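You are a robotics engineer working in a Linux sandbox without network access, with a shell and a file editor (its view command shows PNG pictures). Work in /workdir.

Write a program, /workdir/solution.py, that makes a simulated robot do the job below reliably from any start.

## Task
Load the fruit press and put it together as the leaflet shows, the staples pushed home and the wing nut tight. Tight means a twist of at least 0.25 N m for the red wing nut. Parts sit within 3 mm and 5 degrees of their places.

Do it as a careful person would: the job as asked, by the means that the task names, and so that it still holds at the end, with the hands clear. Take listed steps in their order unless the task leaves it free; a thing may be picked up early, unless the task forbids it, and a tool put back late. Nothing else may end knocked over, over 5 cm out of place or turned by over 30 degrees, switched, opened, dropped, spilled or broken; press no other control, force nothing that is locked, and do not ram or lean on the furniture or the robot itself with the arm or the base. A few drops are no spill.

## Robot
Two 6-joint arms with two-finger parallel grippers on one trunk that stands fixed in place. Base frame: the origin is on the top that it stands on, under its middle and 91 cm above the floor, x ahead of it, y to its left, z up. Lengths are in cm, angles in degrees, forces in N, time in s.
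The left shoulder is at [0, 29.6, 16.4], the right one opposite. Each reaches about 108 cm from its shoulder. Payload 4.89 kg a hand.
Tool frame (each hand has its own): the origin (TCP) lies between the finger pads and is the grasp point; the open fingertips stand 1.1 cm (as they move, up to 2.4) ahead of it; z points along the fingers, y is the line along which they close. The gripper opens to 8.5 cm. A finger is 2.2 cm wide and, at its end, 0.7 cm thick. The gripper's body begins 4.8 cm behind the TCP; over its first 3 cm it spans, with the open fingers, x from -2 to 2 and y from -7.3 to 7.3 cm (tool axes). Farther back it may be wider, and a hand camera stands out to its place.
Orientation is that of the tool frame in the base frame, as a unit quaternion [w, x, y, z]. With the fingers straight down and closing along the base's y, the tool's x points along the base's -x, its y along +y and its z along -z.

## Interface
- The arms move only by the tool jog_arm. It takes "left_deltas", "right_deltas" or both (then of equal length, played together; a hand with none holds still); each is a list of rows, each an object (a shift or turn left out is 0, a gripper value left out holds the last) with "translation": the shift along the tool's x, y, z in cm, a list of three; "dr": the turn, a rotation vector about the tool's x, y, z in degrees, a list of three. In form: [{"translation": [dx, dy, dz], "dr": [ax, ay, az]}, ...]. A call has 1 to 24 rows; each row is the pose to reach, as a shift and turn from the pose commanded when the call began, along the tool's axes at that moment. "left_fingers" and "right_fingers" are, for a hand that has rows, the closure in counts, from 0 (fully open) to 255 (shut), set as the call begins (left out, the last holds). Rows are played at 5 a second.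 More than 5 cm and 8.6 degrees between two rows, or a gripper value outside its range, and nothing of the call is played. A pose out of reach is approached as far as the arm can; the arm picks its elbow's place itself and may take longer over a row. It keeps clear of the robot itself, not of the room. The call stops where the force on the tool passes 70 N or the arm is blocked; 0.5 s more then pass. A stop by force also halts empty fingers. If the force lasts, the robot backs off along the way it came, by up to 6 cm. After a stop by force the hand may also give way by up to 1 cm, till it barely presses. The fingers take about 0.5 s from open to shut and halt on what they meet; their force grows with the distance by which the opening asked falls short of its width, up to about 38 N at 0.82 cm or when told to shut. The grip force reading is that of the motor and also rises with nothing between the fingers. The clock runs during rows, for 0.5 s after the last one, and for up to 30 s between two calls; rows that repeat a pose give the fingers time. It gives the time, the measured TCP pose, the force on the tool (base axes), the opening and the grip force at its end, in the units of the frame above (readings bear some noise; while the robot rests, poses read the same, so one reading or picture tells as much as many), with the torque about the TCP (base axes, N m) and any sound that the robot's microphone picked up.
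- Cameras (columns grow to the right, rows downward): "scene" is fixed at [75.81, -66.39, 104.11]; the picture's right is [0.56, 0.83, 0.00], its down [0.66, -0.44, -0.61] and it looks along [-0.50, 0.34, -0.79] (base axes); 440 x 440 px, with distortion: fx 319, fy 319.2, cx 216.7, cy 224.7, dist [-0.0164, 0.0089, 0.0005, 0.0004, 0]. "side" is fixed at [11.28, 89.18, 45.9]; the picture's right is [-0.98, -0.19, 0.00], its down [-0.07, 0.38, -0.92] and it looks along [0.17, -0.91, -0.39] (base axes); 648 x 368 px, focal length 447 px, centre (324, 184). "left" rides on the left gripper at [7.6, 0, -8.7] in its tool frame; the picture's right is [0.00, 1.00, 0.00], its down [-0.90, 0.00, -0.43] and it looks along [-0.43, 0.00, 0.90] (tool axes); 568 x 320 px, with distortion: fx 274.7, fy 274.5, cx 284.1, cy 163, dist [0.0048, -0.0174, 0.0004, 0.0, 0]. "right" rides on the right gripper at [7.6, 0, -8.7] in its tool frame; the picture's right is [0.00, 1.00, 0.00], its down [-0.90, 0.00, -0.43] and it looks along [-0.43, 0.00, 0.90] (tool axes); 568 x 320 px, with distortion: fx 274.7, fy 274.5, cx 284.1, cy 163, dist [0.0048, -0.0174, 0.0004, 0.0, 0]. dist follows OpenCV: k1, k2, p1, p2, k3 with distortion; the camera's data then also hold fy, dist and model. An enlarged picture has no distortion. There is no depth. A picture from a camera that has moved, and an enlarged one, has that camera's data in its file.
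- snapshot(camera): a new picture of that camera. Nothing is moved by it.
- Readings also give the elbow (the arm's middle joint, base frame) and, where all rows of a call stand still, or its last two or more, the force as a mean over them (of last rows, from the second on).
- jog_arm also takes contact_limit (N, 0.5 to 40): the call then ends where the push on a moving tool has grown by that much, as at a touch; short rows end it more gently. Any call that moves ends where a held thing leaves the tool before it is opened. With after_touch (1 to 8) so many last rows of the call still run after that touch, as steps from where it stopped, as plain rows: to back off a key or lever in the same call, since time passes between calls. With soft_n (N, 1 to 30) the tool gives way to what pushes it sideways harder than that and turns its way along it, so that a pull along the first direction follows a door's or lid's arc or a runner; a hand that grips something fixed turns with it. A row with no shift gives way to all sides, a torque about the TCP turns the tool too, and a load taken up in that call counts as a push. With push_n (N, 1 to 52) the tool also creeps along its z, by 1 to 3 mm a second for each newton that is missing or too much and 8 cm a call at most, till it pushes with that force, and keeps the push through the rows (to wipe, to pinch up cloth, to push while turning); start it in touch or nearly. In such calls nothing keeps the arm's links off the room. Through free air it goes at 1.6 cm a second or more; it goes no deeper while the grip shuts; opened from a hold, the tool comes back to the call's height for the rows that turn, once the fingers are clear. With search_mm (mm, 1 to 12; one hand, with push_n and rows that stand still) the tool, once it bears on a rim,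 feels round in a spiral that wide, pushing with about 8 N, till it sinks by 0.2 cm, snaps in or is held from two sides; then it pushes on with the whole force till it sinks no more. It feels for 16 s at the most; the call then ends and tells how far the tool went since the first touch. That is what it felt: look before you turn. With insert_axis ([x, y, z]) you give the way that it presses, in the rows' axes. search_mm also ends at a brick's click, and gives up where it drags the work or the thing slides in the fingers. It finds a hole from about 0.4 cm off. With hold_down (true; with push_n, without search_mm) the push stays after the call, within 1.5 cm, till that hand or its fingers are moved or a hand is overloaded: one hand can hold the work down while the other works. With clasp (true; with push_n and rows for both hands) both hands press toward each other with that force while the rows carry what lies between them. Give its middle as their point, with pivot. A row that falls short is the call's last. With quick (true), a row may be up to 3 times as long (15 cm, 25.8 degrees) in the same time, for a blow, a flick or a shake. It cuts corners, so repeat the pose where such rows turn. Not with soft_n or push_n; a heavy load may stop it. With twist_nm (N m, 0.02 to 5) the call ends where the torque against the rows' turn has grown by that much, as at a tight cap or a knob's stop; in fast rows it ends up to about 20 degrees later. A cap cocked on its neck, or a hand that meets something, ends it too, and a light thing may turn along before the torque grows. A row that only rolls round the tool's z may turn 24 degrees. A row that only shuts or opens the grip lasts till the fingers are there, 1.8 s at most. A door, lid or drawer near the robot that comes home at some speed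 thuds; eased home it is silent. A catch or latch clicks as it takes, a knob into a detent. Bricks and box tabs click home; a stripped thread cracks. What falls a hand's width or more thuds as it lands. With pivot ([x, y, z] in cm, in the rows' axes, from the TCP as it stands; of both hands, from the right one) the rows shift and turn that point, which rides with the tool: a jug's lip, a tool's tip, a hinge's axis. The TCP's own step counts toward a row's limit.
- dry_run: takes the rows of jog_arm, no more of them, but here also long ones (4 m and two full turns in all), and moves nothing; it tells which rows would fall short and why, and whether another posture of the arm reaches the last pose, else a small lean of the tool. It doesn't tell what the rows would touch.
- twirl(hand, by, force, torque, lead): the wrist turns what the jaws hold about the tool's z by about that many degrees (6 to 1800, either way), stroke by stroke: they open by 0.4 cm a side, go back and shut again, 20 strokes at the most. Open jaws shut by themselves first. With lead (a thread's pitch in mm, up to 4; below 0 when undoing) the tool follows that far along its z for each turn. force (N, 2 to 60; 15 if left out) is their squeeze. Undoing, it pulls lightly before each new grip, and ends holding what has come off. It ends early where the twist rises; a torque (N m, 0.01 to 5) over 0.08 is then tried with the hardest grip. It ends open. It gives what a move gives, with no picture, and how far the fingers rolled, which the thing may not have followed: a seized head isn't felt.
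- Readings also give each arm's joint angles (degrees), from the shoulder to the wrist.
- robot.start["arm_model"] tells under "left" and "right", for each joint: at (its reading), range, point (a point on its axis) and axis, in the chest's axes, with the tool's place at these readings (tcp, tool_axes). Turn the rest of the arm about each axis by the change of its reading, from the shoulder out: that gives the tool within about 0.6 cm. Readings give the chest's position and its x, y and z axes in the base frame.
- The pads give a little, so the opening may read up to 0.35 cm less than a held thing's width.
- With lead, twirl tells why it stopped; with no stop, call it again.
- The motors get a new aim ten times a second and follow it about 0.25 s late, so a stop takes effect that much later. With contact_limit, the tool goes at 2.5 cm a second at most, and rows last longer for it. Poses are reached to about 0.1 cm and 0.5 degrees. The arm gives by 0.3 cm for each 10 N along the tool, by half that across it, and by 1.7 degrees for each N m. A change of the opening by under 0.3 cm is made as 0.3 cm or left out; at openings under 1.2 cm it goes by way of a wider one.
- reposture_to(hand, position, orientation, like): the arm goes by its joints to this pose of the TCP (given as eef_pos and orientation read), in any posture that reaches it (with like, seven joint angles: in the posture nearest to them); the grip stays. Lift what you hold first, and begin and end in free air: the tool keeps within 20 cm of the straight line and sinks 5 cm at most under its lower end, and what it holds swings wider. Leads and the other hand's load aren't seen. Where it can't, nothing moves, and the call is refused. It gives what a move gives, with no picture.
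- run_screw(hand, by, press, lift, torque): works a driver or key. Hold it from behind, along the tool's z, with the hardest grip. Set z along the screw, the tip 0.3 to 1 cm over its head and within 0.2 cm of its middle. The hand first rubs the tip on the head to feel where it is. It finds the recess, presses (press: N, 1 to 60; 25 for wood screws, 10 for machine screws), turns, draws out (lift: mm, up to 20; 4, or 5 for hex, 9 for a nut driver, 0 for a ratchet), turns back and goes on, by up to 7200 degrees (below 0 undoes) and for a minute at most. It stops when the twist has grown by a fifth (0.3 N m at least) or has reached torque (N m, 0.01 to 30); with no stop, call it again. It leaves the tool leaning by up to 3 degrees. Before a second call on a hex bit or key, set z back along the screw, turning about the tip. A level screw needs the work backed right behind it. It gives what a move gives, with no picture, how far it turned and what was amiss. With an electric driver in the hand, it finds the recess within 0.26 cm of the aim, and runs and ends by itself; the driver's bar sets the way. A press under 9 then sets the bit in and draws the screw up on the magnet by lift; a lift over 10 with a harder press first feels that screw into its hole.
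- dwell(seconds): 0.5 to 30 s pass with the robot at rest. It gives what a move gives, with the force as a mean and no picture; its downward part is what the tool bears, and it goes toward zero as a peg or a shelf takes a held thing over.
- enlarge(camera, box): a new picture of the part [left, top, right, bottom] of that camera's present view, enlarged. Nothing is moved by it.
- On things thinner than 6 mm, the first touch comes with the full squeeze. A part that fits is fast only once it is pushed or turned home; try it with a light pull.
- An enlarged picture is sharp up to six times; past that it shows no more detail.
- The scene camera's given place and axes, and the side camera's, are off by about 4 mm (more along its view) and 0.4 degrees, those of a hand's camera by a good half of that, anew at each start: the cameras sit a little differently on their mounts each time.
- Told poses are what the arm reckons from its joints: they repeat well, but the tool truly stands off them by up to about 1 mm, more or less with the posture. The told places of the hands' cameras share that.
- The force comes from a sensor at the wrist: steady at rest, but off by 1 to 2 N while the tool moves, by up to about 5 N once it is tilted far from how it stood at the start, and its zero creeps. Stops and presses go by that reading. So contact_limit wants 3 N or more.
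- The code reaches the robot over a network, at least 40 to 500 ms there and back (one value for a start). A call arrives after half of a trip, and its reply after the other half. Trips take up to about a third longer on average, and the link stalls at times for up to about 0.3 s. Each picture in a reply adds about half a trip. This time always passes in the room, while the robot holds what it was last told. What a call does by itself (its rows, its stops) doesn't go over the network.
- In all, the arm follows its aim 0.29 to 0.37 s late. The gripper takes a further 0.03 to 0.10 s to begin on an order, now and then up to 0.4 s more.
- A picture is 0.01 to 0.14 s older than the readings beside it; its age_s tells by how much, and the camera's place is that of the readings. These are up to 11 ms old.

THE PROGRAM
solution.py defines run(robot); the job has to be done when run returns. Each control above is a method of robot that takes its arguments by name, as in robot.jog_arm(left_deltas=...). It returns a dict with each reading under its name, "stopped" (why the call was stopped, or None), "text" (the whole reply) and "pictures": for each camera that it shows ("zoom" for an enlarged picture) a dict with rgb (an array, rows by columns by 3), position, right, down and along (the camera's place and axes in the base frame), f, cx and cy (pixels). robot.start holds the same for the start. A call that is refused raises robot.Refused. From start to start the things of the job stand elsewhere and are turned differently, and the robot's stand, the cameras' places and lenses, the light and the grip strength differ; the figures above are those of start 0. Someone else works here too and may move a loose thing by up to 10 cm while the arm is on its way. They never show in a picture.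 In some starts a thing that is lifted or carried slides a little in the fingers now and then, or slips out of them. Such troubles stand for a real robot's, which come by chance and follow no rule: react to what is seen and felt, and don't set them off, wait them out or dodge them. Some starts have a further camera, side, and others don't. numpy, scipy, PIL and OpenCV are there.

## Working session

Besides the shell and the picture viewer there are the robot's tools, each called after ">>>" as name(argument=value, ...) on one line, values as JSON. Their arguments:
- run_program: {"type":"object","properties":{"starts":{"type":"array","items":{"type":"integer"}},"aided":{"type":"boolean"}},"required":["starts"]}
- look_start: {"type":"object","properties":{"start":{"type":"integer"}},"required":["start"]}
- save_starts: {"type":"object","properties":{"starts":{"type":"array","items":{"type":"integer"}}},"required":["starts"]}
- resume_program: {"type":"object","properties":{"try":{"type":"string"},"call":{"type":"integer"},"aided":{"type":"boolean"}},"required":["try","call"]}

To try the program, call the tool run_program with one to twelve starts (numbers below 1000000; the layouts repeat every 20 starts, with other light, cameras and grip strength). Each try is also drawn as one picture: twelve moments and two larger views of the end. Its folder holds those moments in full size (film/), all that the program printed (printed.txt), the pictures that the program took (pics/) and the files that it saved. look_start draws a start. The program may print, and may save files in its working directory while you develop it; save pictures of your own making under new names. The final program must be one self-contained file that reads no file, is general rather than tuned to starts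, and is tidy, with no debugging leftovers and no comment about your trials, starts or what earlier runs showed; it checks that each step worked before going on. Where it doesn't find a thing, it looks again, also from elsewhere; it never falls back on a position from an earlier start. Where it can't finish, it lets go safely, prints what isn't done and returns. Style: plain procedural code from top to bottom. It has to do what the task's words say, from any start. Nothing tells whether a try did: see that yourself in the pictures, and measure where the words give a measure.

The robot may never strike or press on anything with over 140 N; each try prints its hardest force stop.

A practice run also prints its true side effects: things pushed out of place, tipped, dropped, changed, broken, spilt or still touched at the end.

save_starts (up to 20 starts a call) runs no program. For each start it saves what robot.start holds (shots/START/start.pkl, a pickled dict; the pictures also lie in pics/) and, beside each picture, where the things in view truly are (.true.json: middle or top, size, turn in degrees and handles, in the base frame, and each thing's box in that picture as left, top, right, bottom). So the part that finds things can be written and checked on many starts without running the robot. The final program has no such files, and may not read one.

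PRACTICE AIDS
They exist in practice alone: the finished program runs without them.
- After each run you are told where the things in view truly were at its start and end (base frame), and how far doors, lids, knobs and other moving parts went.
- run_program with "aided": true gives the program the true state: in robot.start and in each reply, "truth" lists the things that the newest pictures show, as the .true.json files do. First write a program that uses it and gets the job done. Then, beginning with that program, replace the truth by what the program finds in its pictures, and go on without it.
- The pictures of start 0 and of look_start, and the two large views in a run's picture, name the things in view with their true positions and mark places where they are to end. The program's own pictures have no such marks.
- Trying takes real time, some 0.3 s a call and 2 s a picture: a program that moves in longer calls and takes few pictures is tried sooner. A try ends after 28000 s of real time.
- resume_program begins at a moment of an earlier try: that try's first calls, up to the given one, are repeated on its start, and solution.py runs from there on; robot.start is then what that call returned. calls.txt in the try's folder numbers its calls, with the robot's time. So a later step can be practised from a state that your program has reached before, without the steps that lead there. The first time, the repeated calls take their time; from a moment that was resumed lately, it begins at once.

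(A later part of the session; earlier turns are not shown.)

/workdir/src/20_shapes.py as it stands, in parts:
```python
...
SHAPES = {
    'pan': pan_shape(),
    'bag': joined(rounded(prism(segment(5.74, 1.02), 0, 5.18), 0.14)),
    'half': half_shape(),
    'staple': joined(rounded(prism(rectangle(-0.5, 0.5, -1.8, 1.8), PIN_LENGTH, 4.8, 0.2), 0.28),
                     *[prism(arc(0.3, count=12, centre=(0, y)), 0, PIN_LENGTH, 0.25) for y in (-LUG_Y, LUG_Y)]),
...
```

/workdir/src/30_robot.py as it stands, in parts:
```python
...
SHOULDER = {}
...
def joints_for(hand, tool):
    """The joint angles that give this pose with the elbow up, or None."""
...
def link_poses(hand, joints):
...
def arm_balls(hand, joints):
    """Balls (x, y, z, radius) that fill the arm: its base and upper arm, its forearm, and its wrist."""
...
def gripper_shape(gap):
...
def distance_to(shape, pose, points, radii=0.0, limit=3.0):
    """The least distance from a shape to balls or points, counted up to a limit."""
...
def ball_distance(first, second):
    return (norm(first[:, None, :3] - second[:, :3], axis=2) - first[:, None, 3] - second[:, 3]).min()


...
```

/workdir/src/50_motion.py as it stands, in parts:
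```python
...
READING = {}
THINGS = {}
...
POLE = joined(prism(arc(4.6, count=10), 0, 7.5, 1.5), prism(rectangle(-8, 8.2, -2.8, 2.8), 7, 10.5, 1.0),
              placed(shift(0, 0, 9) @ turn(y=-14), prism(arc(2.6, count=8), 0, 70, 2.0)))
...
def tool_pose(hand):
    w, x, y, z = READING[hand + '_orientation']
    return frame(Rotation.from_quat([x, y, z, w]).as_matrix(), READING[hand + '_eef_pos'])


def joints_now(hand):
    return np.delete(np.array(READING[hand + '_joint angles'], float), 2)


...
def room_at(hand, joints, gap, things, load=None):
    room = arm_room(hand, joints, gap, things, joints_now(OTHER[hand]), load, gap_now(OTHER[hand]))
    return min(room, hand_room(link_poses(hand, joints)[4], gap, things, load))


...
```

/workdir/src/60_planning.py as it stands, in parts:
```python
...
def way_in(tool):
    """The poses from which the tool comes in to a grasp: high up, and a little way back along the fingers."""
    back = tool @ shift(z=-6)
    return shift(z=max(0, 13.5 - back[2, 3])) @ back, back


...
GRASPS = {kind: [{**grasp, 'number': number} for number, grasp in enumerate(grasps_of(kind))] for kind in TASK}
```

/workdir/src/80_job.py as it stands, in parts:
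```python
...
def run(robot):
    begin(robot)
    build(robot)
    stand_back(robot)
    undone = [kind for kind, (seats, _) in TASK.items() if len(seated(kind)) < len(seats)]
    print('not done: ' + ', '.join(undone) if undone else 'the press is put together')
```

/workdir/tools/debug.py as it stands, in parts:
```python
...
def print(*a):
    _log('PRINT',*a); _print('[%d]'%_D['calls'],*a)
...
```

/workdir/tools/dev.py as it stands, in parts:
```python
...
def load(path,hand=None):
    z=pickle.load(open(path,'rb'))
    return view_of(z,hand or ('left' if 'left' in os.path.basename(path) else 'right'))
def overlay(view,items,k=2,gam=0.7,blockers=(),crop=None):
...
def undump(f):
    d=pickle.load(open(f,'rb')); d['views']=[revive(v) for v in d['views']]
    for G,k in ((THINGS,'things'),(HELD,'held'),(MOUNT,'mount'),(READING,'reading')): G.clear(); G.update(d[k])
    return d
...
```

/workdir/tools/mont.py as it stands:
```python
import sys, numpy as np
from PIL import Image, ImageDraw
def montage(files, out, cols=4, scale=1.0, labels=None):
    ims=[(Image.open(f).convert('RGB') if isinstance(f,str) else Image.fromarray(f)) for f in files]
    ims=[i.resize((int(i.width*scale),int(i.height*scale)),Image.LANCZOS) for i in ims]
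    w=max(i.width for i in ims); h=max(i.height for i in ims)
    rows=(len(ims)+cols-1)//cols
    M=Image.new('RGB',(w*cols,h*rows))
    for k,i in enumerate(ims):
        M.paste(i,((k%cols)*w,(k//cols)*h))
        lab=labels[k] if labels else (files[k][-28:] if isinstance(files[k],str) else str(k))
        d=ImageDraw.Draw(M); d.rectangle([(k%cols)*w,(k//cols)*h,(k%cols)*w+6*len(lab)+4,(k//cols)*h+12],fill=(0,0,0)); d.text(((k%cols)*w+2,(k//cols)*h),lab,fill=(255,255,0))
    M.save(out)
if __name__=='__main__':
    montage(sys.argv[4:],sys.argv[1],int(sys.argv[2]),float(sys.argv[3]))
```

```bash
cd /workdir; cat src/80_job.py; cat tools/debug.py; cat tools/mk.sh tools/build.py tools/lg.sh tools/j.py tools/sub.py
```

```text
# ---------------------------------------------------------------- the wing nut

TIGHT = 0.25


def turning_room(hand, tool):
    """How far the wrist can turn clockwise from this pose."""
    joints = joints_for(hand, tool)
    return -1.0 if joints is None or abs(joints[5]) > 168 else 168 - SIDE[hand] * joints[5]


def roll(robot, hand, angle, step, **options):
    """Turns the tool about its own axis; clockwise, seen from above, for an angle over 0."""
    count = int(np.ceil(abs(angle) / step))
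    return play(robot, hand, [tool_pose(hand) @ turn(z=angle * (i + 1) / count) for i in range(count)], **options)


def twist_now(robot, hand):
    return noted(robot.dwell(seconds=0.5))[hand + '_torque'][2]


def on_spindle(name):
    return norm(on_press(name)[:2, 3]) < 0.3 and tilt_of(on_press(name)) < 6 and on_press(name)[2, 3] < SPINDLE_TOP - 0.2


def regrip_nut(robot, hand):
    """Lets go of the nut, turns the wrist back above its wings and takes it again; gives the twist that the free hand reads."""
    name, held = held_name(hand), HELD.pop(hand)
    set_fingers(robot, hand, held['grasp']['width'] + 0.7)
    glide(robot, hand, shift(z=3.2) @ tool_pose(hand), 1.6)
    pose, score = best_fit(name, [picture(robot, hand, points_of(name))], [THINGS[name]['pose'] @ turn(z=yaw) for yaw in (0, 12, -12)],
                           np.array([0.02, 0.02, 0.05, 0.01, 0.01, 20]))
    if score < 0.8 * FAIR:
        raise Trouble('the nut does not stand on the spindle as it was left')
    THINGS[name]['pose'] = shift(*THINGS['pan']['pose'][:2, 3], pose[2, 3]) @ turn(z=yaw_of(pose))
    upright = [grasp for grasp in GRASPS['nut'] if grasp['pose'][2, 2] < -0.99]
    grasp = max(upright, key=lambda grasp: turning_room(hand, THINGS[name]['pose'] @ grasp['pose']))
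    tool = THINGS[name]['pose'] @ grasp['pose']
    roll(robot, hand, turning_room(hand, tool_pose(hand)) - turning_room(hand, tool), 22)
    glide(robot, hand, shift(z=2.8) @ tool)
    ease(robot, hand, tool, 'on its way to the nut')
    free_twist = twist_now(robot, hand)
    set_fingers(robot, hand, 0)
    HELD[hand] = {**held, 'grasp': grasp, 'pose': inv(tool_pose(hand)) @ THINGS[name]['pose']}
    return free_twist


def screw_down(robot, hand):
    """Runs the nut down the spindle stroke by stroke, and tightens it in small steps."""
    name, free_twist, twists = held_name(hand), twist_now(robot, hand), []
    THINGS[name]['seat'] = None
    for _ in range(18):
        stopped = roll(robot, hand, turning_room(hand, tool_pose(hand)), 8, push_n=5, twist_nm=0.15)
        while stopped and turning_room(hand, tool_pose(hand)) > 4 and on_press(held_name(hand))[2, 3] < 17.6:
            twists.append(twist_now(robot, hand) - free_twist)
            if twists[-1] > 1.6 * TIGHT or (np.array(twists) > 1.1 * TIGHT).sum() > 16:
                return
            roll(robot, hand, 2, 0.7)
        free_twist = regrip_nut(robot, hand)
    raise Trouble('the nut does not come tight')


# ---------------------------------------------------------------- the job

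def install(robot, name):
    """Brings one part to a free seat of its kind."""
    kind = THINGS[name]['kind']
    taken = [THINGS[other]['seat'] for other in seated(kind)]
    places = [seat @ like for number, seat in enumerate(TASK[kind][0]) if number not in taken for like in likes_of(kind)]
    for last_chance in (False, False, True):
        views = examine(robot, name)
        goals, grasps = [THINGS['pan']['pose'] @ place for place in places], takeable(name, THINGS[name]['pose'])
        move = plan_move(name, THINGS[name]['pose'], grasps, goals)
        detour = not move and not last_chance and plan_detour(name, grasps, goals)
        if not detour:
            break
        grip(robot, name, detour, views)
        raise_held(robot, detour['hand'])
        set_down(robot, detour['hand'], detour['goal'])
    move = move or plan_handover(name, grasps, goals)
    if not move:
        raise Trouble('there is no way to take the %s' % name)
    grip(robot, name, move, views)
    hands = [move['hand']]
    if kind != 'nut' or not on_spindle(name):
        raise_held(robot, move['hand'])
        if move['goal'] is None:
            move = hand_over(robot, move['hand'], goals, move['parking'])
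        hands = bring_to_seat(robot, move['hand'], next(place for place, goal in zip(places, goals) if goal is move['goal']))
    if kind == 'nut':
        screw_down(robot, move['hand'])
    let_go(robot, move['hand'])
    THINGS[name]['seat'] = None
    check_seat(robot, sight_pan(robot, hands), name)


def put_aside(robot, hand):
    """Leaves the held thing where it was taken or at a free spot; the nut stays on the spindle."""
    name = held_name(hand)
    if THINGS[name]['kind'] == 'nut' and on_spindle(name):
        THINGS[name]['seat'] = None
        return let_go(robot, hand)
    raise_held(robot, hand)
    origin, holding = HELD[hand]['origin'], {**HELD[hand]['grasp'], 'pose': inv(HELD[hand]['pose']), 'merit': 0}
    choices = [[origin]] if norm(origin[:2, 3] - THINGS['pan']['pose'][:2, 3]) > PAN_RADIUS else []
    for goals in choices + list(standing(name)) + list(standing(name, [frame(THINGS[name]['pose'][:3, :3])])):
        for _, grasp, goal in placings(name, [holding], goals):
            parking, room = room_to_place(name, goal, hand, grasp)
            if room > 0.2:
                park(robot, OTHER[hand], parking)
                return set_down(robot, hand, goal)
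    raise Trouble('there is no place to put the %s down' % name)


def note_fall(name):
    """Expects a thing that has slipped out to lie below where it was."""
    thing, others = THINGS[name], obstacles(name)
    while points_of(name)[:, 2].min() > 0.2 and distance_between(shape_of(name), thing['pose'], others) > -0.1:
        thing['pose'] = shift(z=-0.2) @ thing['pose']
    thing.pop('felt', None)
    if over_press(name):
        thing['seat'] = None


def free_hands(robot):
    """Puts aside what is still held and takes both hands up and out."""
    for hand in list(HELD):
        if holds(hand):
            put_aside(robot, hand)
        else:
            note_fall(HELD.pop(hand)['name'])
    for hand in SIDE:
        if hand_room(tool_pose(hand), gap_now(hand), obstacles() + [(LOW_AIR, np.eye(4))]) < 1.5:
            set_fingers(robot, hand, min(gap_now(hand) + 0.6, OPEN))
            withdraw(robot, hand)


def next_kind():
    return next((kind for kind, (seats, _) in TASK.items() if len(seated(kind)) < len(seats)), None)


def check_top(robot):
    """Measures again the parts that were seated last."""
    for name in next((seated(kind) for kind in list(TASK)[-2::-1] if seated(kind)), []):
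        hands = []
        for hand in SIDE:
            eyes = [(tool_pose(other) @ CAMERA)[:3, 3] for other in hands]
            hands += [hand] * take_viewpoint(robot, hand, points_of(name), 32, eyes, 45, solids_but(name))
        check_seat(robot, sight_pan(robot, hands), name)


def build(robot):
    """Works through the leaflet, until all is seated or one kind of part has given too much trouble."""
    stale = True
    while next_kind() and TROUBLES.count(next_kind()) < 7:
        kind = next_kind()
        try:
            free_hands(robot)
            if stale:
                survey(robot, len(TROUBLES))
                stale = False
                check_top(robot)
            loose = [name for name, thing in THINGS.items() if thing['kind'] == kind and name not in seated(kind)]
            loose = [name for name in loose if 'seat' in THINGS[name]] or sorted(loose, key=lambda name: -THINGS[name]['score'])
            if not loose:
                raise Trouble('a %s is not to be seen' % kind)
            install(robot, loose[TROUBLES.count(kind) // 2 % len(loose)])
        except (Trouble, robot.Refused) as trouble:
            print(trouble)
            TROUBLES.append(kind)
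            stale = stale or not isinstance(trouble, Setback)


def stand_back(robot):
    """Lets go of what is still held and takes both arms away from the work."""
    for _ in range(3):
        try:
            free_hands(robot)
            for hand in sorted(SIDE, key=lambda hand: -tool_pose(hand)[2, 3]):
                park(robot, hand)
            return
        except (Trouble, robot.Refused) as trouble:
            print(trouble)


def run(robot):
    begin(robot)
    build(robot)
    stand_back(robot)
    undone = [kind for kind, (seats, _) in TASK.items() if len(seated(kind)) < len(seats)]
    print('not done: ' + ', '.join(undone) if undone else 'the press is put together')


# ================================================================ DEBUG (never in the final program)
import pickle as _pk, time as _tm, os as _os, traceback as _tb
np.set_printoptions(precision=2, suppress=True, linewidth=200)
_KIND={'fruit press pan':'pan','press basket half':'half','basket staple':'staple','apple pulp bag':'bag','half moon board':'moon','pressing block':'block','pressure plate':'plate','brass thrust washer':'washer','red wing nut':'nut'}
_D={'calls':0,'n':0,'truth':[],'log':open('log.txt','w')}
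_print=print
def _log(*a):
    _print('[%d %.0fs]'%(_D['calls'],READING.get('time',0)),*a,file=_D['log'],flush=True)
def print(*a):
    _log('PRINT',*a); _print('[%d]'%_D['calls'],*a)
class _Proxy:
    def __init__(s,r): s.r=r; s.start=r.start; s.Refused=r.Refused
    def __getattr__(s,k):
        def f(**kw):
            _D['calls']+=1
            out=getattr(s.r,k)(**kw)
            if out.get('truth'): _D['truth']=out['truth']
            if out.get('stopped'):
                h='left' if 'left_deltas' in kw else 'right'
                _log('STOP',h,out['stopped'].split(':',1)[-1][:45],'F',out[h+'_contact_force'],'T',out[h+'_torque'],'gap',out[h+'_finger_gap'])
            return out
        return f
def _vs(name,pose=None):
    t=THINGS[name]; pose=t['pose'] if pose is None else pose; k=t['kind']
    c=moved(pose,SHAPES[k]['middle'] if k!='pan' else (0,-1.25,9.5))
    s='%s yaw %.1f tilt %.1f'%(c,yaw_of(pose),tilt_of(pose))
    T=[x for x in _D['truth'] if _KIND.get(x['name'])==k]
    if T:
        x=min(T,key=lambda x:norm(c-x['centre'])); s+=' | err %s true yaw %.0f tilt %.0f'%(c-x['centre'],x['yaw'],x['tilt'])
    return s
def _shot(tag,name,views):
    ims=[]
    for v in views:
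        im=(255*(v['rgb']/255.)**0.75).astype(np.uint8).copy()
        e=visible_edges(shape_of(name),THINGS[name]['pose'],v,solids_but(name))
        for p in projected(v,moved(THINGS[name]['pose'],e[:,:3]))[0]: cv2.circle(im,(int(p[0]*16),int(p[1]*16)),14,(0,255,255),-1,cv2.LINE_AA,4)
        ims.append(cv2.resize(im[::-1,::-1],(568,320)))
    if ims: cv2.imwrite('d%03d_%s_%s.jpg'%(_D['calls'],tag,name.replace(' ','')),np.hstack(ims)[...,::-1],[1,88])
def _strip(views): return [{k:x for k,x in v.items() if k not in('tones','slopes')} for v in views]
def _wrap(fname,before=None,after=None):
    f=globals()[fname]
    def g(*a,**k):
        if before: before(*a,**k)
        try: r=f(*a,**k)
        except Trouble:
            if after and fname in('measure_held',): _shot('FAIL',HELD[a[0]]['name'],a[1])
            raise
        if after: after(r,*a,**k)
        return r
    globals()[fname]=g
def _state(*a):
    _pk.dump((THINGS,HELD,MOUNT,{k:READING[k] for k in READING if k in('calibrated','tried','surveys')},_D['calls']),open('state%d.pkl'%_D['calls'],'wb'))
    _log('=== state',*a[1:])
def _bf(r,name,views,*a,**k):
    _D['last']=(name,views,r[1])
    import sys
    c=sys._getframe(2).f_code.co_name
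    if c in('grip','regrip_nut') and len(views)==1: _log(c,'view %.2f'%r[1],_vs(name,r[0]))
_wrap('best_fit',after=_bf)
_wrap('install',before=_state)
_wrap('take_stock',before=lambda views,*a:_pk.dump(([{**v,'rgb':cv2.imencode('.png',v['rgb'])[1],'free':v['free'].astype(np.float16)} for v in _strip(views)],THINGS,MOUNT,_D['truth']),open('survey%d.pkl'%_D['calls'],'wb')),
      after=lambda r,*a:[_log('stock',n,'%.2f'%t.get('score',0),_vs(n)) for n,t in THINGS.items() if t['kind']!='holder'])
_wrap('calibrate',after=lambda r,*a:_log('mount',*['%s %s %s'%(h,M[:3,3],rotation_vector(M)) for h,M in MOUNT.items()]))
def _ex(r,robot,name): _log('examine',name,len(r),'%.2f'%THINGS[name]['score'],_vs(name)); _shot('ex',name,r)
_wrap('examine',after=_ex)
def _tk(robot,name,m,views):
    g=m['grasp']; _log('take',name,m['hand'],m['parking'],'tip',moved(g['pose'],(0,0,fingertip(g['width']))),'no %d tilt %.0f'%(g['number'],180-tilt_of(THINGS[name]['pose']@g['pose'])),'open %.1f'%g['opening'])
_wrap('grip',before=_tk)
def _mh(r,hand,views):
    n=HELD[hand]['name']; d=HELD[hand]['pose']@HELD[hand]['grasp']['pose']
    _log('held',n,len(views),'%.2f'%_D['last'][2],'gap %.2f'%gap_now(hand),'slip',d[:3,3],rotation_vector(d),_vs(n)); _shot('held',n,views)
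_wrap('measure_held',after=_mh)
_wrap('sight_pan',after=lambda r,*a:_log('pan',_vs('pan'),*['%s %s'%(h,(M@THINGS['pan']['pose']-THINGS['pan']['pose'])[:3,3]) for h,M in r.items()]))
_wrap('touch_down',after=lambda r,robot,hand,*a:_log('touch %.2f'%r,force_now(hand)))
def _mf(r,name,seat,*a): _log('seat',name,'%.2f'%_D['last'][2],'ok' if r else 'BAD','off',misfit(name,seat),on_press(name)[:3,3],_vs(name)); _shot('seat',name,_D['last'][1])
_wrap('sits_well',after=_mf)
_wrap('plan_detour',after=lambda r,name,*a:_log('detour',name,r and (r['hand'],r['goal'][:3,3])))
_survey,_check_top=survey,check_top
def survey(robot,n):
    if not(RESUME and n==0): _survey(robot,n)
def check_top(robot):
    if not(RESUME and _D.setdefault('tops',0)==0): _check_top(robot)
    _D['tops']=1
_wrap('twist_now',after=lambda r,robot,hand:_log('twist %.2f z %.2f yaw %.0f'%(r,on_press('nut')[2,3],yaw_of(tool_pose(hand)@DOWN)),force_now(hand),READING.get('sound') or ''))
_wrap('plan_passing',after=lambda r,name,hand,g,*a:_log('passing',name,hand,g['number'],r and (r['grasp']['number'],moved(r['meeting'],shape_of(name)['middle']),(r['meeting']@g['pose'])[:3,2],(r['meeting']@r['grasp']['pose'])[:3,2])))
_wrap('note_fall',after=lambda r,name:_log('fall',name,_vs(name)))
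_travel=travel
def travel(robot,hand,goal,gap=None):
    try: _travel(robot,hand,goal,gap)
    except Trouble:
        _log('travel failed',joints_now(hand),joints_for(hand,goal),(goal-tool_pose(hand))[:3,3],READING['text'][:300].replace('\n',' ')); raise
_run,_begin=run,begin
def begin(robot):
    _begin(robot)
    if RESUME:
        T,H,M,R,c=_pk.load(open(RESUME,'rb')); THINGS.update(T); HELD.update(H); MOUNT.update(M); READING.update(R); _D['calls']=c
def run(robot):
    try: _run(_Proxy(robot))
    except Exception: _log(_tb.format_exc()); _print(_tb.format_exc()[-700:])
    import resource; _log('cpu %.0f rss %d'%(_tm.process_time(),resource.getrusage(resource.RUSAGE_SELF).ru_maxrss//1024))
def _dump(tag,name,views,**k):
    vs=[{**v,'rgb':cv2.imencode('.png',v['rgb'])[1]} for v in _strip(views)]
    _pk.dump(dict(name=name,views=vs,things=THINGS,held=HELD,mount=MOUNT,truth=_D['truth'],reading={a:b for a,b in READING.items() if a not in('text','truth')},**k),open('f%03d_%s.pkl'%(_D['calls'],tag),'wb'))
_wrap('measure_held',before=lambda hand,views:hand in HELD and _dump('held',HELD[hand]['name'],views,hand=hand))
def _bf0(name,views,starts,*a,**k):
    import sys
    c=sys._getframe(2).f_code.co_name
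    if c in('examine','check_seat','regrip_nut','grip'): _dump(c,name,views,starts=starts if isinstance(starts,list) else [starts])
_wrap('anchors_in',before=lambda views:_dump('sight_pan','pan',views))
_wrap('best_fit',before=_bf0)
_wrap('searched_fit',before=_bf0,after=lambda r,name,views,*a:r[1]<GOOD and _log('poor fit',name,'%.2f'%r[1],_vs(name,r[0])))
_wrap('push_staple',after=lambda r,robot,hand,goal:_log('pushed',r,'%.2f'%(tool_pose(hand)-goal)[2,3],force_now(hand)))
#!/bin/bash
# mk.sh [state.pkl] [extra.py]: debug build
cd /workdir
if [ -n "$1" ] && [ "$1" != "-" ]; then echo "RESUME='/workdir/$1'" > /tmp/res.py; else echo "RESUME=None" > /tmp/res.py; fi
python3 tools/build.py tools/debug.py /tmp/res.py $2 && python3 tools/names.py
"""build.py [extra files...]: concatenates src/NN_*.py and the extras into solution.py"""
import glob, sys
open('/workdir/solution.py','w').write(''.join(open(f).read() for f in sorted(glob.glob('/workdir/src/[0-9]*.py'))+sys.argv[1:]).rstrip()+'\n')
#!/bin/bash
# lg.sh RUN from to [grep -v pattern]: log lines between two call numbers, shortened
awk -v a=$2 -v b=$3 '{n=substr($1,2)+0; if (substr($1,1,1)=="[" && n>=a && n<=b) print}' /workdir/runs/$1/log.txt | grep -vE "${4:-stock| pan |agreement}" | sed -E 's/ +/ /g; s/\[ /[/g; s/ \]/]/g; s/true yaw/ty/; s/; the commanded.*//; s/stopped in row//' | cut -c1-${5:-200}
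"""j.py RUN scale n1 n2...: stacks debug overlays into v/a.png"""
import sys,glob,cv2,numpy as np
ims=[cv2.imread(f) for n in sys.argv[3:] for f in sorted(glob.glob('/workdir/runs/%s/d%03d_*.jpg'%(sys.argv[1],int(n))))]
w=max(i.shape[1] for i in ims)
im=np.vstack([np.pad(i,((0,2),(0,w-i.shape[1]),(0,0))) for i in ims]); k=float(sys.argv[2])
cv2.imwrite('/workdir/v/a.png',cv2.resize(im,None,fx=k,fy=k,interpolation=cv2.INTER_AREA))
"""sub(file, old, new): exact single replacement in a source file"""
def sub(f,old,new,n=1):
    p='/workdir/'+f if '/' in f else '/workdir/src/'+f
    s=open(p).read()
    assert s.count(old)>=1 and (n==0 or s.count(old)==n), (f,old[:60],s.count(old))
    open(p,'w').write(s.replace(old,new))
def between(f,a,b,new):
    p='/workdir/'+f if '/' in f else '/workdir/src/'+f
    s=open(p).read(); i=s.index(a); j=s.index(b,i+1) if b else len(s)
    open(p,'w').write(s[:i]+new+s[j:])
```

```bash
cd /workdir; tools/lg.sh 013_start46 560 700 'stock| pan |agreement' 220 | head -50; ls runs/013_start46 | grep -v '^[df][0-9]' | head -50; sed -n 584,598p runs/013_start46/calls.txt | cut -c1-400
```

```text
[564 1184s] held plate 2 0.75 gap 3.35 slip [-0.05 -0.09 0.03] [0.31 0.35 0.03] [31.1 3.35 22.97] yaw 0.5 tilt 0.3 | err [0.1 -0.05 -0.03] ty 66 tilt 1
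[570 1190s] held plate 2 0.78 gap 3.35 slip [-0.09 -0.08 0.03] [0.58 0.34 0.05] [31.22 3.5 20.86] yaw 0.9 tilt 0.5 | err [0.12 -0. -0.04] ty 66 tilt 1
[573 1200s] touch 0.00 [1. 0.1 -3.3]
[575 1200s] held plate 2 0.75 gap 3.35 slip [-0.06 -0.05 0.] [0.8 0.23 0.05] [31.25 3.43 15.62] yaw 0.9 tilt 0.1 | err [0.15 0.03 -0.08] ty 66 tilt 0
[575 1200s] seat plate 0.75 ok off [0.04 0.03 0.15 0.09] [0.03 -0.03 14.43] [31.25 3.43 15.62] yaw 0.9 tilt 0.1 | err [0.15 0.03 -0.08] ty 66 tilt 0
[581 1206s] seat plate 0.79 ok off [0.04 0.08 0.9 0.32] [0.02 -0.04 14.32] [31.24 3.42 15.52] yaw 1.6 tilt 0.3 | err [0.04 -0.08 -0.08] ty 66 tilt 0
[581 1206s] === state washer
[587 1225s] examine washer 2 0.74 [28.44 -36.86 2.24] yaw -0.9 tilt 1.0 | err [-0.06 0.04 0.04] ty -90 tilt 0
[587 1225s] take washer right 60 tip [0. 0. -0.3] no 101 tilt 1 open 5.4
[594 1247s] PRINT the fingers did not close on the washer as they should
[635 1356s] seat plate 0.78 ok off [0.03 0.08 2.86 0.21] [0.02 -0.03 14.32] [31.13 3.33 15.51] yaw 2.9 tilt 0.2 | err [-0.07 -0.17 -0.09] ty 66 tilt 0
[635 1356s] === state washer
[640 1372s] examine washer 2 0.73 [28.42 -36.87 2.26] yaw -2.9 tilt 1.9 | err [-0.08 0.03 0.06] ty -90 tilt 0
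[640 1372s] take washer right 60 tip [0. 0. -0.3] no 28 tilt 2 open 5.4
[647 1396s] PRINT the fingers did not close on the washer as they should
[692 1508s] seat plate 0.76 ok off [0.05 0.08 3.76 0.1] [0.02 -0.05 14.32] [31.1 3.32 15.51] yaw 3.6 tilt 0.1 | err [-0.1 -0.18 -0.09] ty 66 tilt 0
[692 1508s] === state washer
[700 1529s] examine washer 2 0.75 [28.46 -36.87 2.27] yaw -2.4 tilt 0.6 | err [-0.04 0.03 0.07] ty -90 tilt 0
[700 1529s] take washer right 60 tip [0. 0. -0.3] no 64 tilt 1 open 5.4
calls.txt
film
film.png
log.txt
pics
printed.txt
solution.py
state104.pkl
state142.pkl
state184.pkl
state227.pkl
state275.pkl
state319.pkl
state363.pkl
state410.pkl
state455.pkl
state497.pkl
state540.pkl
state581.pkl
state63.pkl
state635.pkl
state692.pkl
state752.pkl
state805.pkl
state867.pkl
state913.pkl
survey35.pkl
survey627.pkl
survey63.pkl
survey684.pkl
survey744.pkl
survey796.pkl
survey857.pkl
survey906.pkl
584 1220.0 s jog_arm
585 1220.4 s enlarge
586 1225.0 s jog_arm
587 1225.3 s enlarge
588 1236.6 s jog_arm
589 1238.0 s jog_arm
590 1238.4 s enlarge
591 1241.1 s jog_arm
592 1243.6 s jog_arm
593 1245.5 s jog_arm
594 1247.3 s jog_arm
595 1249.0 s jog_arm
596 1251.5 s jog_arm
597 1254.5 s jog_arm
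598 1255.8 s jog_arm
```

```bash
cd /workdir; ls runs/013_start46/pics | sed -n 1,3p; ls runs/013_start46/pics | wc -l; ls runs/013_start46/film
```

```text
000_left.json
000_left.png
000_right.json
776
00_0s.png
01_55s.png
02_127s.png
03_236s.png
04_345s.png
05_534s.png
06_735s.png
07_1066s.png
08_1247s.png
09_1541s.png
10_1809s.png
11_2157s.png
```

```bash
cd /workdir; cat tools/dev.py; python3 - <<'E'
import cv2,glob,json,os
fs=sorted(glob.glob('runs/013_start46/pics/*.png'))
print([os.path.basename(f) for f in fs[::20]])
print([os.path.basename(f) for f in fs if 585<=int(os.path.basename(f).split('_')[0])<=600])
E
```

```text
import glob, json, pickle, sys, time, os
sys.path.insert(0,'/workdir/tools')
from mont import montage
for _f in sorted(glob.glob('/workdir/src/[0-9]*.py')):
    exec(compile(open(_f).read(), _f, 'exec'))
np.set_printoptions(precision=2, suppress=True, linewidth=170)
KIND={'fruit press pan':'pan','press basket half':'half','basket staple':'staple','apple pulp bag':'bag','half moon board':'moon','pressing block':'block','pressure plate':'plate','brass thrust washer':'washer','red wing nut':'nut','fruit press leaflet':'leaflet'}
def truth(i):
    seen={}
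    for f in glob.glob(f'/workdir/shots/{i%20}/pics/*.true.json'):
        for t in json.load(open(f))['things']:
            if t['name'] in KIND: seen[(t['name'],tuple(t['centre']))]=dict(t,kind=KIND[t['name']])
    return list(seen.values())
def true_pose(t):
    R=turn(z=t['yaw']); m=SHAPES[t['kind']]['middle'] if t['kind']!='pan' else np.array([0,-1.25,9.5])
    return shift(*t['centre'])@R@shift(*-m)
def load(path,hand=None):
    z=pickle.load(open(path,'rb'))
    return view_of(z,hand or ('left' if 'left' in os.path.basename(path) else 'right'))
def overlay(view,items,k=2,gam=0.7,blockers=(),crop=None):
    im=cv2.resize((255*(view['rgb']/255.)**gam).astype(np.uint8),None,fx=k,fy=k,interpolation=cv2.INTER_CUBIC)
    allp=[]
    for shape,pose in items:
        e=visible_edges(shape,pose,view,blockers)
        px=(projected(view,moved(pose,e[:,:3]))[0]+0.5)*k-0.5; allp.append(px)
        for p in px: cv2.circle(im,(int(p[0]*16),int(p[1]*16)),14,(0,255,255),-1,cv2.LINE_AA,4)
    if crop and len(np.vstack(allp)):
        p=np.vstack(allp); lo=np.maximum(p.min(0)-crop,0).astype(int); hi=(p.max(0)+crop).astype(int); im=im[lo[1]:hi[1],lo[0]:hi[0]]
    return im[::-1,::-1].copy()
SHOULDER.update(left=np.array([6,42,16.4]),right=np.array([6,-42,16.4]))
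def free_mask(view):
    free=np.ones(view['rgb'].shape[:2],np.float32)
    tool=view['told']@inv(CAMERA)
    g=gripper_shape(OPEN); pts=g['edges'][:,:3]
    for planes in g['solids'][3:-1]:
        p=pts[np.abs(depth_outside(planes,pts))<0.02]
        if len(p): cv2.fillConvexPoly(free,cv2.convexHull(projected(view,moved(tool,p))[0].astype(np.int32)),0)
    return cv2.erode(free,np.ones((9,9)))
def survey_views(s):
    V=[load(f'runs/006_start{s}/{h}{j}.pkl') for h in ('left','right') for j in range(5)]
    for v in V: v['free']=free_mask(v)
    return V,[load(f'runs/006_start{s}/{h}{j}_pan.pkl') for h in ('left','right') for j in (1,2,4)]
STARTS=[0,1,3,4,5,6,8,9,10,12,13,14]
def revive(v):
    rgb=v['rgb'] if v['rgb'].ndim==3 else cv2.imdecode(v['rgb'],1)
    return {**v,'rgb':rgb,'slopes':{},**({'free':np.float32(v['free'])} if 'free' in v else {})}
def undump(f):
    d=pickle.load(open(f,'rb')); d['views']=[revive(v) for v in d['views']]
    for G,k in ((THINGS,'things'),(HELD,'held'),(MOUNT,'mount'),(READING,'reading')): G.clear(); G.update(d[k])
    return d
def err(T,kind,pose):
    c=moved(pose,SHAPES[kind]['middle'] if kind!='pan' else (0,-1.25,9.5))
    L=[x for x in T if KIND.get(x['name'])==kind]
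    if not L: return np.full(3,np.nan),None
    x=min(L,key=lambda x:norm(c-x['centre'])); return c-x['centre'],x
['000_left.png', '047_zoom.png', '115_zoom.png', '158_zoom.png', '203_zoom.png', '253_left.png', '311_zoom.png', '365_zoom.png', '411_zoom.png', '468_zoom.png', '516_left.png', '561_zoom.png', '612_zoom.png', '658_left.png', '710_left.png', '759_zoom.png', '809_zoom.png', '863_zoom.png', '917_right.png', '967_right.png']
['585_zoom.png', '586_zoom.png', '587_zoom.png', '588_zoom.png', '594_zoom.png', '596_zoom.png', '598_zoom.png']
```

View /workdir/runs/013_start46/film/08_1247s.png

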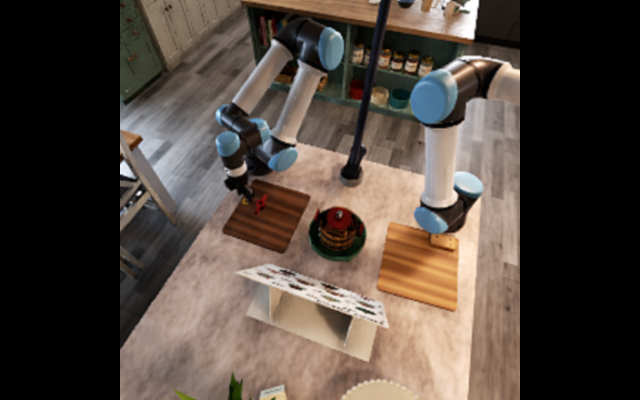

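```bash
cd /workdir; ls runs/013_start46/f5[89]* runs/013_start46/f6[0-4]*; cat > /tmp/a.py <<'E'
exec(open('/workdir/tools/dev.py').read())
for f in ('runs/013_start46/f590_grip.pkl',):
    d=undump(f)
    print({k:v for k,v in READING.items() if k.startswith('right') })
    print(THINGS['washer']['pose'])
    g=GRASPS['washer'][101]; tool=THINGS['washer']['pose']@g['pose']
    print(tool, way_in(tool)[0])
    print(tool_pose('right'))
    print(joints_for('right',tool), joints_for('right',way_in(tool)[1]))
    ims=[overlay(v,[(SHAPES['washer'],THINGS['washer']['pose'])],1) for v in d['views']]
    cv2.imwrite('v/a.png',np.hstack([cv2.resize(i,(568,320)) for i in ims])[...,::-1])
E
python3 /tmp/a.py; tools/lg.sh 013_start46 585 596 xxxx; tools/lg.sh 013_start50 276 283 xxxx;  tools/lg.sh 013_start47 415 424 xxxx;  tools/lg.sh 013_start49 385 394 xxxx
```

```text
runs/013_start46/f581_check_seat.pkl
runs/013_start46/f587_examine.pkl
runs/013_start46/f590_grip.pkl
runs/013_start46/f633_sight_pan.pkl
runs/013_start46/f635_check_seat.pkl
runs/013_start46/f640_examine.pkl
runs/013_start46/f643_grip.pkl
{'right_eef_pos': [28.51, -36.79, 13.47], 'right_orientation': [-0.005, 0.184, 0.983, -0.006], 'right_contact_force': [0.5, 1.2, 0.7], 'right_torque': [-0.18, 0.08, 0.01], 'right_finger_gap': 5.3, 'right_grip_force': 0.0, 'right_joint angles': [-21.3, -42.4, 0.0, 147.2, 104.5, 90.8, -0.1], 'right_elbow': [-20.39, -30.91, 47.8], "right joints allow a turn about the tool's z of": [170.0, -170.0], 'right_mean force': [0.54, 0.68, -0.02], 'right hand out of reach, approached as far as the arm can': "row 6 (row 6: the arm would meet the robot's body; short by 0.9 cm and 0.0 degrees)"}
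[[  1.     0.02   0.01  28.43]
 [ -0.02   1.     0.01 -36.86]
 [ -0.01  -0.01   1.     2.05]
 [  0.     0.     0.     1.  ]]
[[ -0.93   0.36  -0.01  28.46]
 [  0.36   0.93  -0.01 -36.84]
 [  0.01  -0.01  -1.     4.05]
 [  0.     0.     0.     1.  ]] [[ -0.93   0.36  -0.01  28.54]
 [  0.36   0.93  -0.01 -36.77]
 [  0.01  -0.01  -1.    13.5 ]
 [  0.     0.     0.     1.  ]]
[[ -0.93   0.36  -0.01  28.51]
 [  0.36   0.93  -0.01 -36.79]
 [  0.01  -0.01  -1.    13.47]
 [  0.     0.     0.     1.  ]]
[-21.52 -29.55 159.27 129.27  90.86  -0.63] [-21.25 -39.33 151.75 111.97  90.86  -0.37]
[587 1225s] examine washer 2 0.74 [28.44 -36.86 2.24] yaw -0.9 tilt 1.0 | err [-0.06 0.04 0.04] ty -90 tilt 0
[587 1225s] take washer right 60 tip [0. 0. -0.3] no 101 tilt 1 open 5.4
[594 1247s] PRINT the fingers did not close on the washer as they should
[276 590s] examine staple 2 2 0.75 [23.67 34.8 4.] yaw 97.5 tilt 4.2 | err [0.07 0.1 0.] ty -81 tilt 0
[276 590s] take staple 2 left 60 tip [0. 0. 3.55] no 9 tilt 4 open 2.8
[282 600s] PRINT the fingers did not close on the staple 2 as they should
[418 831s] examine block 1 2 0.80 [16.07 12.57 1.2] yaw 8.8 tilt 1.3 | err [0.07 -0.03 0.] ty 9 tilt 0
[418 831s] take block 1 left 60 tip [0. 2.3 0.54] no 28 tilt 10 open 4.0
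[424 845s] PRINT the fingers did not close on the block 1 as they should
[387 746s] examine moon 2 2 0.81 [46.02 -43.98 1.38] yaw 0.4 tilt 0.1 | err [0.02 0.02 -0.02] ty 0 tilt 0
[387 746s] take moon 2 right 60 tip [-0.5 3.17 1.97] no 70 tilt 30 open 3.2
[394 760s] PRINT the fingers did not close on the moon 2 as they should
```

```bash
cd /workdir; cat > /tmp/a.py <<'E'
exec(open('/workdir/tools/dev.py').read())
def show(run,call,name,hand,no):
    f=[x for x in sorted(glob.glob('runs/%s/f*_grip.pkl'%run)) if int(x.split('/f')[-1][:3])>call][0]
    d=undump(f)
    st=pickle.load(open(glob.glob('shots/%d/start.pkl'%(int(run.split('start')[1])%20))[0],'rb'))
    k=THINGS[name]['kind']; tool=THINGS[name]['pose']@GRASPS[k][no]['pose']
    j0=joints_now(hand); 
    SHOULDER[hand]=SHOULDER[hand]+(tool_pose(hand)-link_poses(hand,j0)[4])[:3,3]
    j=joints_for(hand,tool)
    inner,mid,out=arm_balls(hand,j)
    print(run,name,j,'outer-inner %.2f'%ball_distance(out,inner),'grip %.2f'%distance_to(gripper_shape(4),tool,inner[:,:3],inner[:,3],20),'room %.2f'%room_at(hand,j,4,[(POLE,np.eye(4))]),SHOULDER[hand])
    print('    ',{k:v for k,v in READING.items() if 'reach' in k})
show('013_start46',587,'washer','right',101)
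show('013_start50',276,'staple 2','left',9)
show('013_start47',418,'block 1','left',28)
show('013_start49',387,'moon 2','right',70)
seen=set()
for f in sorted(glob.glob('runs/01[123]_*/f*.pkl')):
    r=pickle.load(open(f,'rb'))['reading']
    for k,v in r.items():
        if isinstance(v,str) and (f.split('/')[1],k,v) not in seen and k not in ('stopped',):
            seen.add((f.split('/')[1],k,v)); print(f[5:],k[:40],'|',v[:130])
E
python3 /tmp/a.py | cut -c1-260 | head -70
```

```text
013_start46 washer [-21.42 -29.51 159.16 129.2   90.86  -0.54] outer-inner 3.14 grip 2.54 room 1.75 [  5.96 -42.02  16.35]
     {'left hand out of reach, approached as far as the arm can': "row 6 (row 6: the arm would meet the robot's body; short by 1.0 cm and 0.0 degrees)", 'right hand out of reach, approached as far as the arm can': "row 6 (row 6: the arm would meet the robot's 
013_start50 staple 2 [-16.78 -54.38 159.06 107.73  92.83 170.61] outer-inner 2.79 grip 1.59 room 1.59 [ 6.   42.03 16.38]
     {'left hand out of reach, approached as far as the arm can': "row 10 (row 10: the arm would meet the robot's body; short by 1.0 cm and 4.0 degrees)", 'right hand out of reach, approached as far as the arm can': "row 13 (row 13: the arm would meet the robo
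013_start47 block 1 [ 36.31 -17.84 161.02 150.84  84.15 -44.6 ] outer-inner 2.18 grip 3.78 room -9.00 [ 6.01 42.   16.4 ]
     {'left hand out of reach, approached as far as the arm can': "row 15 (row 15: the arm would meet the robot's body; short by 2.1 cm and 4.0 degrees)", 'right hand out of reach, approached as far as the arm can': "row 6 (row 6: the arm would meet the robot'
013_start49 moon 2 [-35.77   4.85 160.37 190.09  72.85 -32.37] outer-inner 2.66 grip 6.64 room 1.59 [  6.02 -42.02  16.42]
     {'left hand out of reach, approached as far as the arm can': "row 15 (row 15: the arm would meet the robot's body; short by 0.6 cm and 1.0 degrees)", 'right hand out of reach, approached as far as the arm can': "row 13 (row 13: the arm would meet the robo
011_start20/f065_examine.pkl left hand out of reach, approached as fa | row 14 (row 14: the arm would meet the robot's body; short by 0.5 cm and 1.0 degrees)
011_start20/f065_examine.pkl right hand out of reach, approached as f | row 13 (row 13: the arm would meet the robot's body; short by 1.1 cm and 5.0 degrees)
011_start20/f194_examine.pkl heard | thud
011_start20/f194_examine.pkl stopped in row 6 (left hand) | the held thing left the tool; the commanded pose is now the measured one
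011_start24/f062_examine.pkl left hand out of reach, approached as fa | row 15 (row 15: the arm would meet the robot's body; short by 3.4 cm and 7.0 degrees)
011_start24/f062_examine.pkl right hand out of reach, approached as f | row 13 (row 13: the arm would meet the robot's body; short by 1.0 cm and 4.0 degrees)
011_start24/f262_sight_pan.pkl stopped in row 7 (right hand) | the force on the tool changed by as much as was asked; the commanded pose now lies on the row's line, as far along as the tool got
011_start24/f302_sight_pan.pkl stopped in row 6 (left hand) | the force on the tool changed by as much as was asked; the commanded pose now lies on the row's line, as far along as the tool got
011_start24/f512_examine.pkl stopped in row 8 (right hand) | the force on the tool changed by as much as was asked; the commanded pose now lies on the row's line, as far along as the tool got
011_start24/f753_regrip_nut.pkl stopped in row 6 (right hand) | the force on the tool changed by as much as was asked; the commanded pose now lies on the row's line, as far along as the tool got
011_start24/f863_sight_pan.pkl stopped in row 13 (right hand) | the torque grew by the amount asked; the commanded pose is now the measured one
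011_start26/f065_examine.pkl left hand out of reach, approached as fa | row 13 (row 13: the arm would meet the robot's body; short by 0.8 cm and 2.0 degrees)
011_start26/f065_examine.pkl right hand out of reach, approached as f | row 13 (row 13: the arm would meet the robot's body; short by 1.0 cm and 4.0 degrees)
011_start26/f167_held.pkl stopped in row 3 (left hand) | the force on the tool changed by as much as was asked; the commanded pose now lies on the row's line, as far along as the tool got
011_start26/f175_held.pkl stopped in row 7 (left hand) | the force on the tool changed by as much as was asked; the commanded pose now lies on the row's line, as far along as the tool got
011_start26/f185_held.pkl stopped in row 4 (left hand) | the force on the tool changed by as much as was asked; the commanded pose now lies on the row's line, as far along as the tool got
011_start26/f193_held.pkl stopped in row 6 (left hand) | the force on the tool changed by as much as was asked; the commanded pose now lies on the row's line, as far along as the tool got
011_start26/f198_held.pkl stopped in row 5 (left hand) | the force on the tool changed by as much as was asked; the commanded pose now lies on the row's line, as far along as the tool got
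011_start31/f064_examine.pkl left hand out of reach, approached as fa | row 15 (row 15: the arm would meet the robot's body; short by 3.4 cm and 7.0 degrees)
011_start31/f064_examine.pkl right hand out of reach, approached as f | row 13 (row 13: the arm would meet the robot's body; short by 1.0 cm and 4.0 degrees)
011_start31/f256_sight_pan.pkl stopped in row 8 (left hand) | the force on the tool changed by as much as was asked; the commanded pose now lies on the row's line, as far along as the tool got
011_start31/f256_sight_pan.pkl stopped in row 6 (left hand) | the force on the tool changed by as much as was asked; the commanded pose now lies on the row's line, as far along as the tool got
011_start31/f335_held.pkl stopped in row 8 (right hand) | the force on the tool changed by as much as was asked; the commanded pose now lies on the row's line, as far along as the tool got
011_start31/f611_held.pkl stopped in row 7 (right hand) | the force on the tool changed by as much as was asked; the commanded pose now lies on the row's line, as far along as the tool got
011_start31/f653_regrip_nut.pkl stopped in row 6 (right hand) | the force on the tool changed by as much as was asked; the commanded pose now lies on the row's line, as far along as the tool got
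011_start31/f757_sight_pan.pkl stopped in row 4 (right hand) | the torque grew by the amount asked; the commanded pose is now the measured one
011_start37/f066_examine.pkl left hand out of reach, approached as fa | row 15 (row 15: the arm would meet the robot's body; short by 1.7 cm and 4.0 degrees)
011_start37/f066_examine.pkl right hand out of reach, approached as f | row 13 (row 13: the arm would meet the robot's body; short by 1.0 cm and 4.0 degrees)
011_start37/f094_held.pkl stopped in row 8 (right hand) | the force on the tool changed by as much as was asked; the commanded pose now lies on the row's line, as far along as the tool got
011_start37/f302_sight_pan.pkl stopped in row 7 (right hand) | the force on the tool changed by as much as was asked; the commanded pose now lies on the row's line, as far along as the tool got
011_start37/f346_sight_pan.pkl stopped in row 5 (left hand) | the force on the tool changed by as much as was asked; the commanded pose now lies on the row's line, as far along as the tool got
011_start37/f643_regrip_nut.pkl stopped in row 6 (right hand) | the force on the tool changed by as much as was asked; the commanded pose now lies on the row's line, as far along as the tool got
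011_start37/f735_sight_pan.pkl stopped in row 5 (right hand) | the torque grew by the amount asked; the commanded pose is now the measured one
011_start39/f066_examine.pkl left hand out of reach, approached as fa | row 11 (row 11: the arm would meet the robot's body; short by 0.3 cm and 1.0 degrees)
011_start39/f066_examine.pkl right hand out of reach, approached as f | row 13 (row 13: the arm would meet the robot's body; short by 1.1 cm and 5.0 degrees)
011_start39/f259_sight_pan.pkl stopped in row 7 (left hand) | the force on the tool changed by as much as was asked; the commanded pose now lies on the row's line, as far along as the tool got
012_start55/f070_examine.pkl left hand out of reach, approached as fa | row 14 (row 14: the arm would meet the robot's body; short by 1.2 cm and 3.0 degrees)
012_start55/f070_examine.pkl right hand out of reach, approached as f | row 13 (row 13: the arm would meet the robot's body; short by 1.1 cm and 5.0 degrees)
012_start55/f284_sight_pan.pkl left hand out of reach, approached as fa | row 4 (row 4: the arm would meet the robot's body; short by 0.6 cm and 3.0 degrees)
012_start55/f284_sight_pan.pkl right hand out of reach, approached as f | row 13 (row 13: the arm would meet the robot's body; short by 1.0 cm and 4.0 degrees)
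012_start55/f406_sight_pan.pkl left hand out of reach, approached as fa | row 12 (row 12: the arm would meet the robot's body; short by 1.4 cm and 4.0 degrees)
012_start56/f067_examine.pkl left hand out of reach, approached as fa | row 14 (row 14: the arm would meet the robot's body; short by 0.5 cm and 1.0 degrees)
012_start56/f067_examine.pkl right hand out of reach, approached as f | row 13 (row 13: the arm would meet the robot's body; short by 0.9 cm and 4.0 degrees)
012_start56/f260_sight_pan.pkl stopped in row 7 (left hand) | the force on the tool changed by as much as was asked; the commanded pose now lies on the row's line, as far along as the tool got
012_start56/f359_held.pkl right hand out of reach, approached as f | row 6 (row 6: the arm would meet the robot's body; short by 0.9 cm and 0.0 degrees)
012_start56/f412_held.pkl left hand out of reach, approached as fa | row 5 (row 5: the arm would meet the robot's body; short by 0.4 cm and 0.0 degrees)
012_start56/f601_regrip_nut.pkl stopped in row 6 (right hand) | the force on the tool changed by as much as was asked; the commanded pose now lies on the row's line, as far along as the tool got
012_start56/f696_sight_pan.pkl stopped in row 20 (right hand) | the torque grew by the amount asked; the commanded pose is now the measured one
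012_start58/f068_examine.pkl left hand out of reach, approached as fa | row 15 (row 15: the arm would meet the robot's body; short by 1.7 cm and 3.0 degrees)
012_start58/f068_examine.pkl right hand out of reach, approached as f | row 13 (row 13: the arm would meet the robot's body; short by 1.0 cm and 4.0 degrees)
012_start58/f233_examine.pkl left hand out of reach, approached as fa | row 11 (row 11: the arm would meet the robot's body; short by 0.4 cm and 1.0 degrees)
012_start58/f270_sight_pan.pkl stopped in row 7 (right hand) | the force on the tool changed by as much as was asked; the commanded pose now lies on the row's line, as far along as the tool got
012_start58/f310_sight_pan.pkl stopped in row 7 (left hand) | the force on the tool changed by as much as was asked; the commanded pose now lies on the row's line, as far along as the tool got
012_start58/f353_sight_pan.pkl stopped in row 6 (left hand) | the force on the tool changed by as much as was asked; the commanded pose now lies on the row's line, as far along as the tool got
013_start45/f070_examine.pkl left hand out of reach, approached as fa | row 15 (row 15: the arm would meet the robot's body; short by 1.7 cm and 4.0 degrees)
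013_start45/f070_examine.pkl right hand out of reach, approached as f | row 13 (row 13: the arm would meet the robot's body; short by 1.1 cm and 5.0 degrees)
013_start45/f145_examine.pkl stopped in row 10 (right hand) | the force on the tool changed by as much as was asked; the commanded pose now lies on the row's line, as far along as the tool got
013_start45/f179_examine.pkl stopped in row 12 (right hand) | the force on the tool changed by as much as was asked; the commanded pose now lies on the row's line, as far along as the tool got
013_start45/f267_sight_pan.pkl left hand out of reach, approached as fa | row 13 (row 13: the arm would meet the robot's body; short by 1.1 cm and 5.0 degrees)
013_start45/f267_sight_pan.pkl right hand out of reach, approached as f | row 13 (row 13: the arm would meet the robot's body; short by 1.0 cm and 4.0 degrees)
013_start45/f267_sight_pan.pkl heard | thud
013_start45/f267_sight_pan.pkl stopped in row 9 (left hand) | the held thing left the tool; the commanded pose is now the measured one
```

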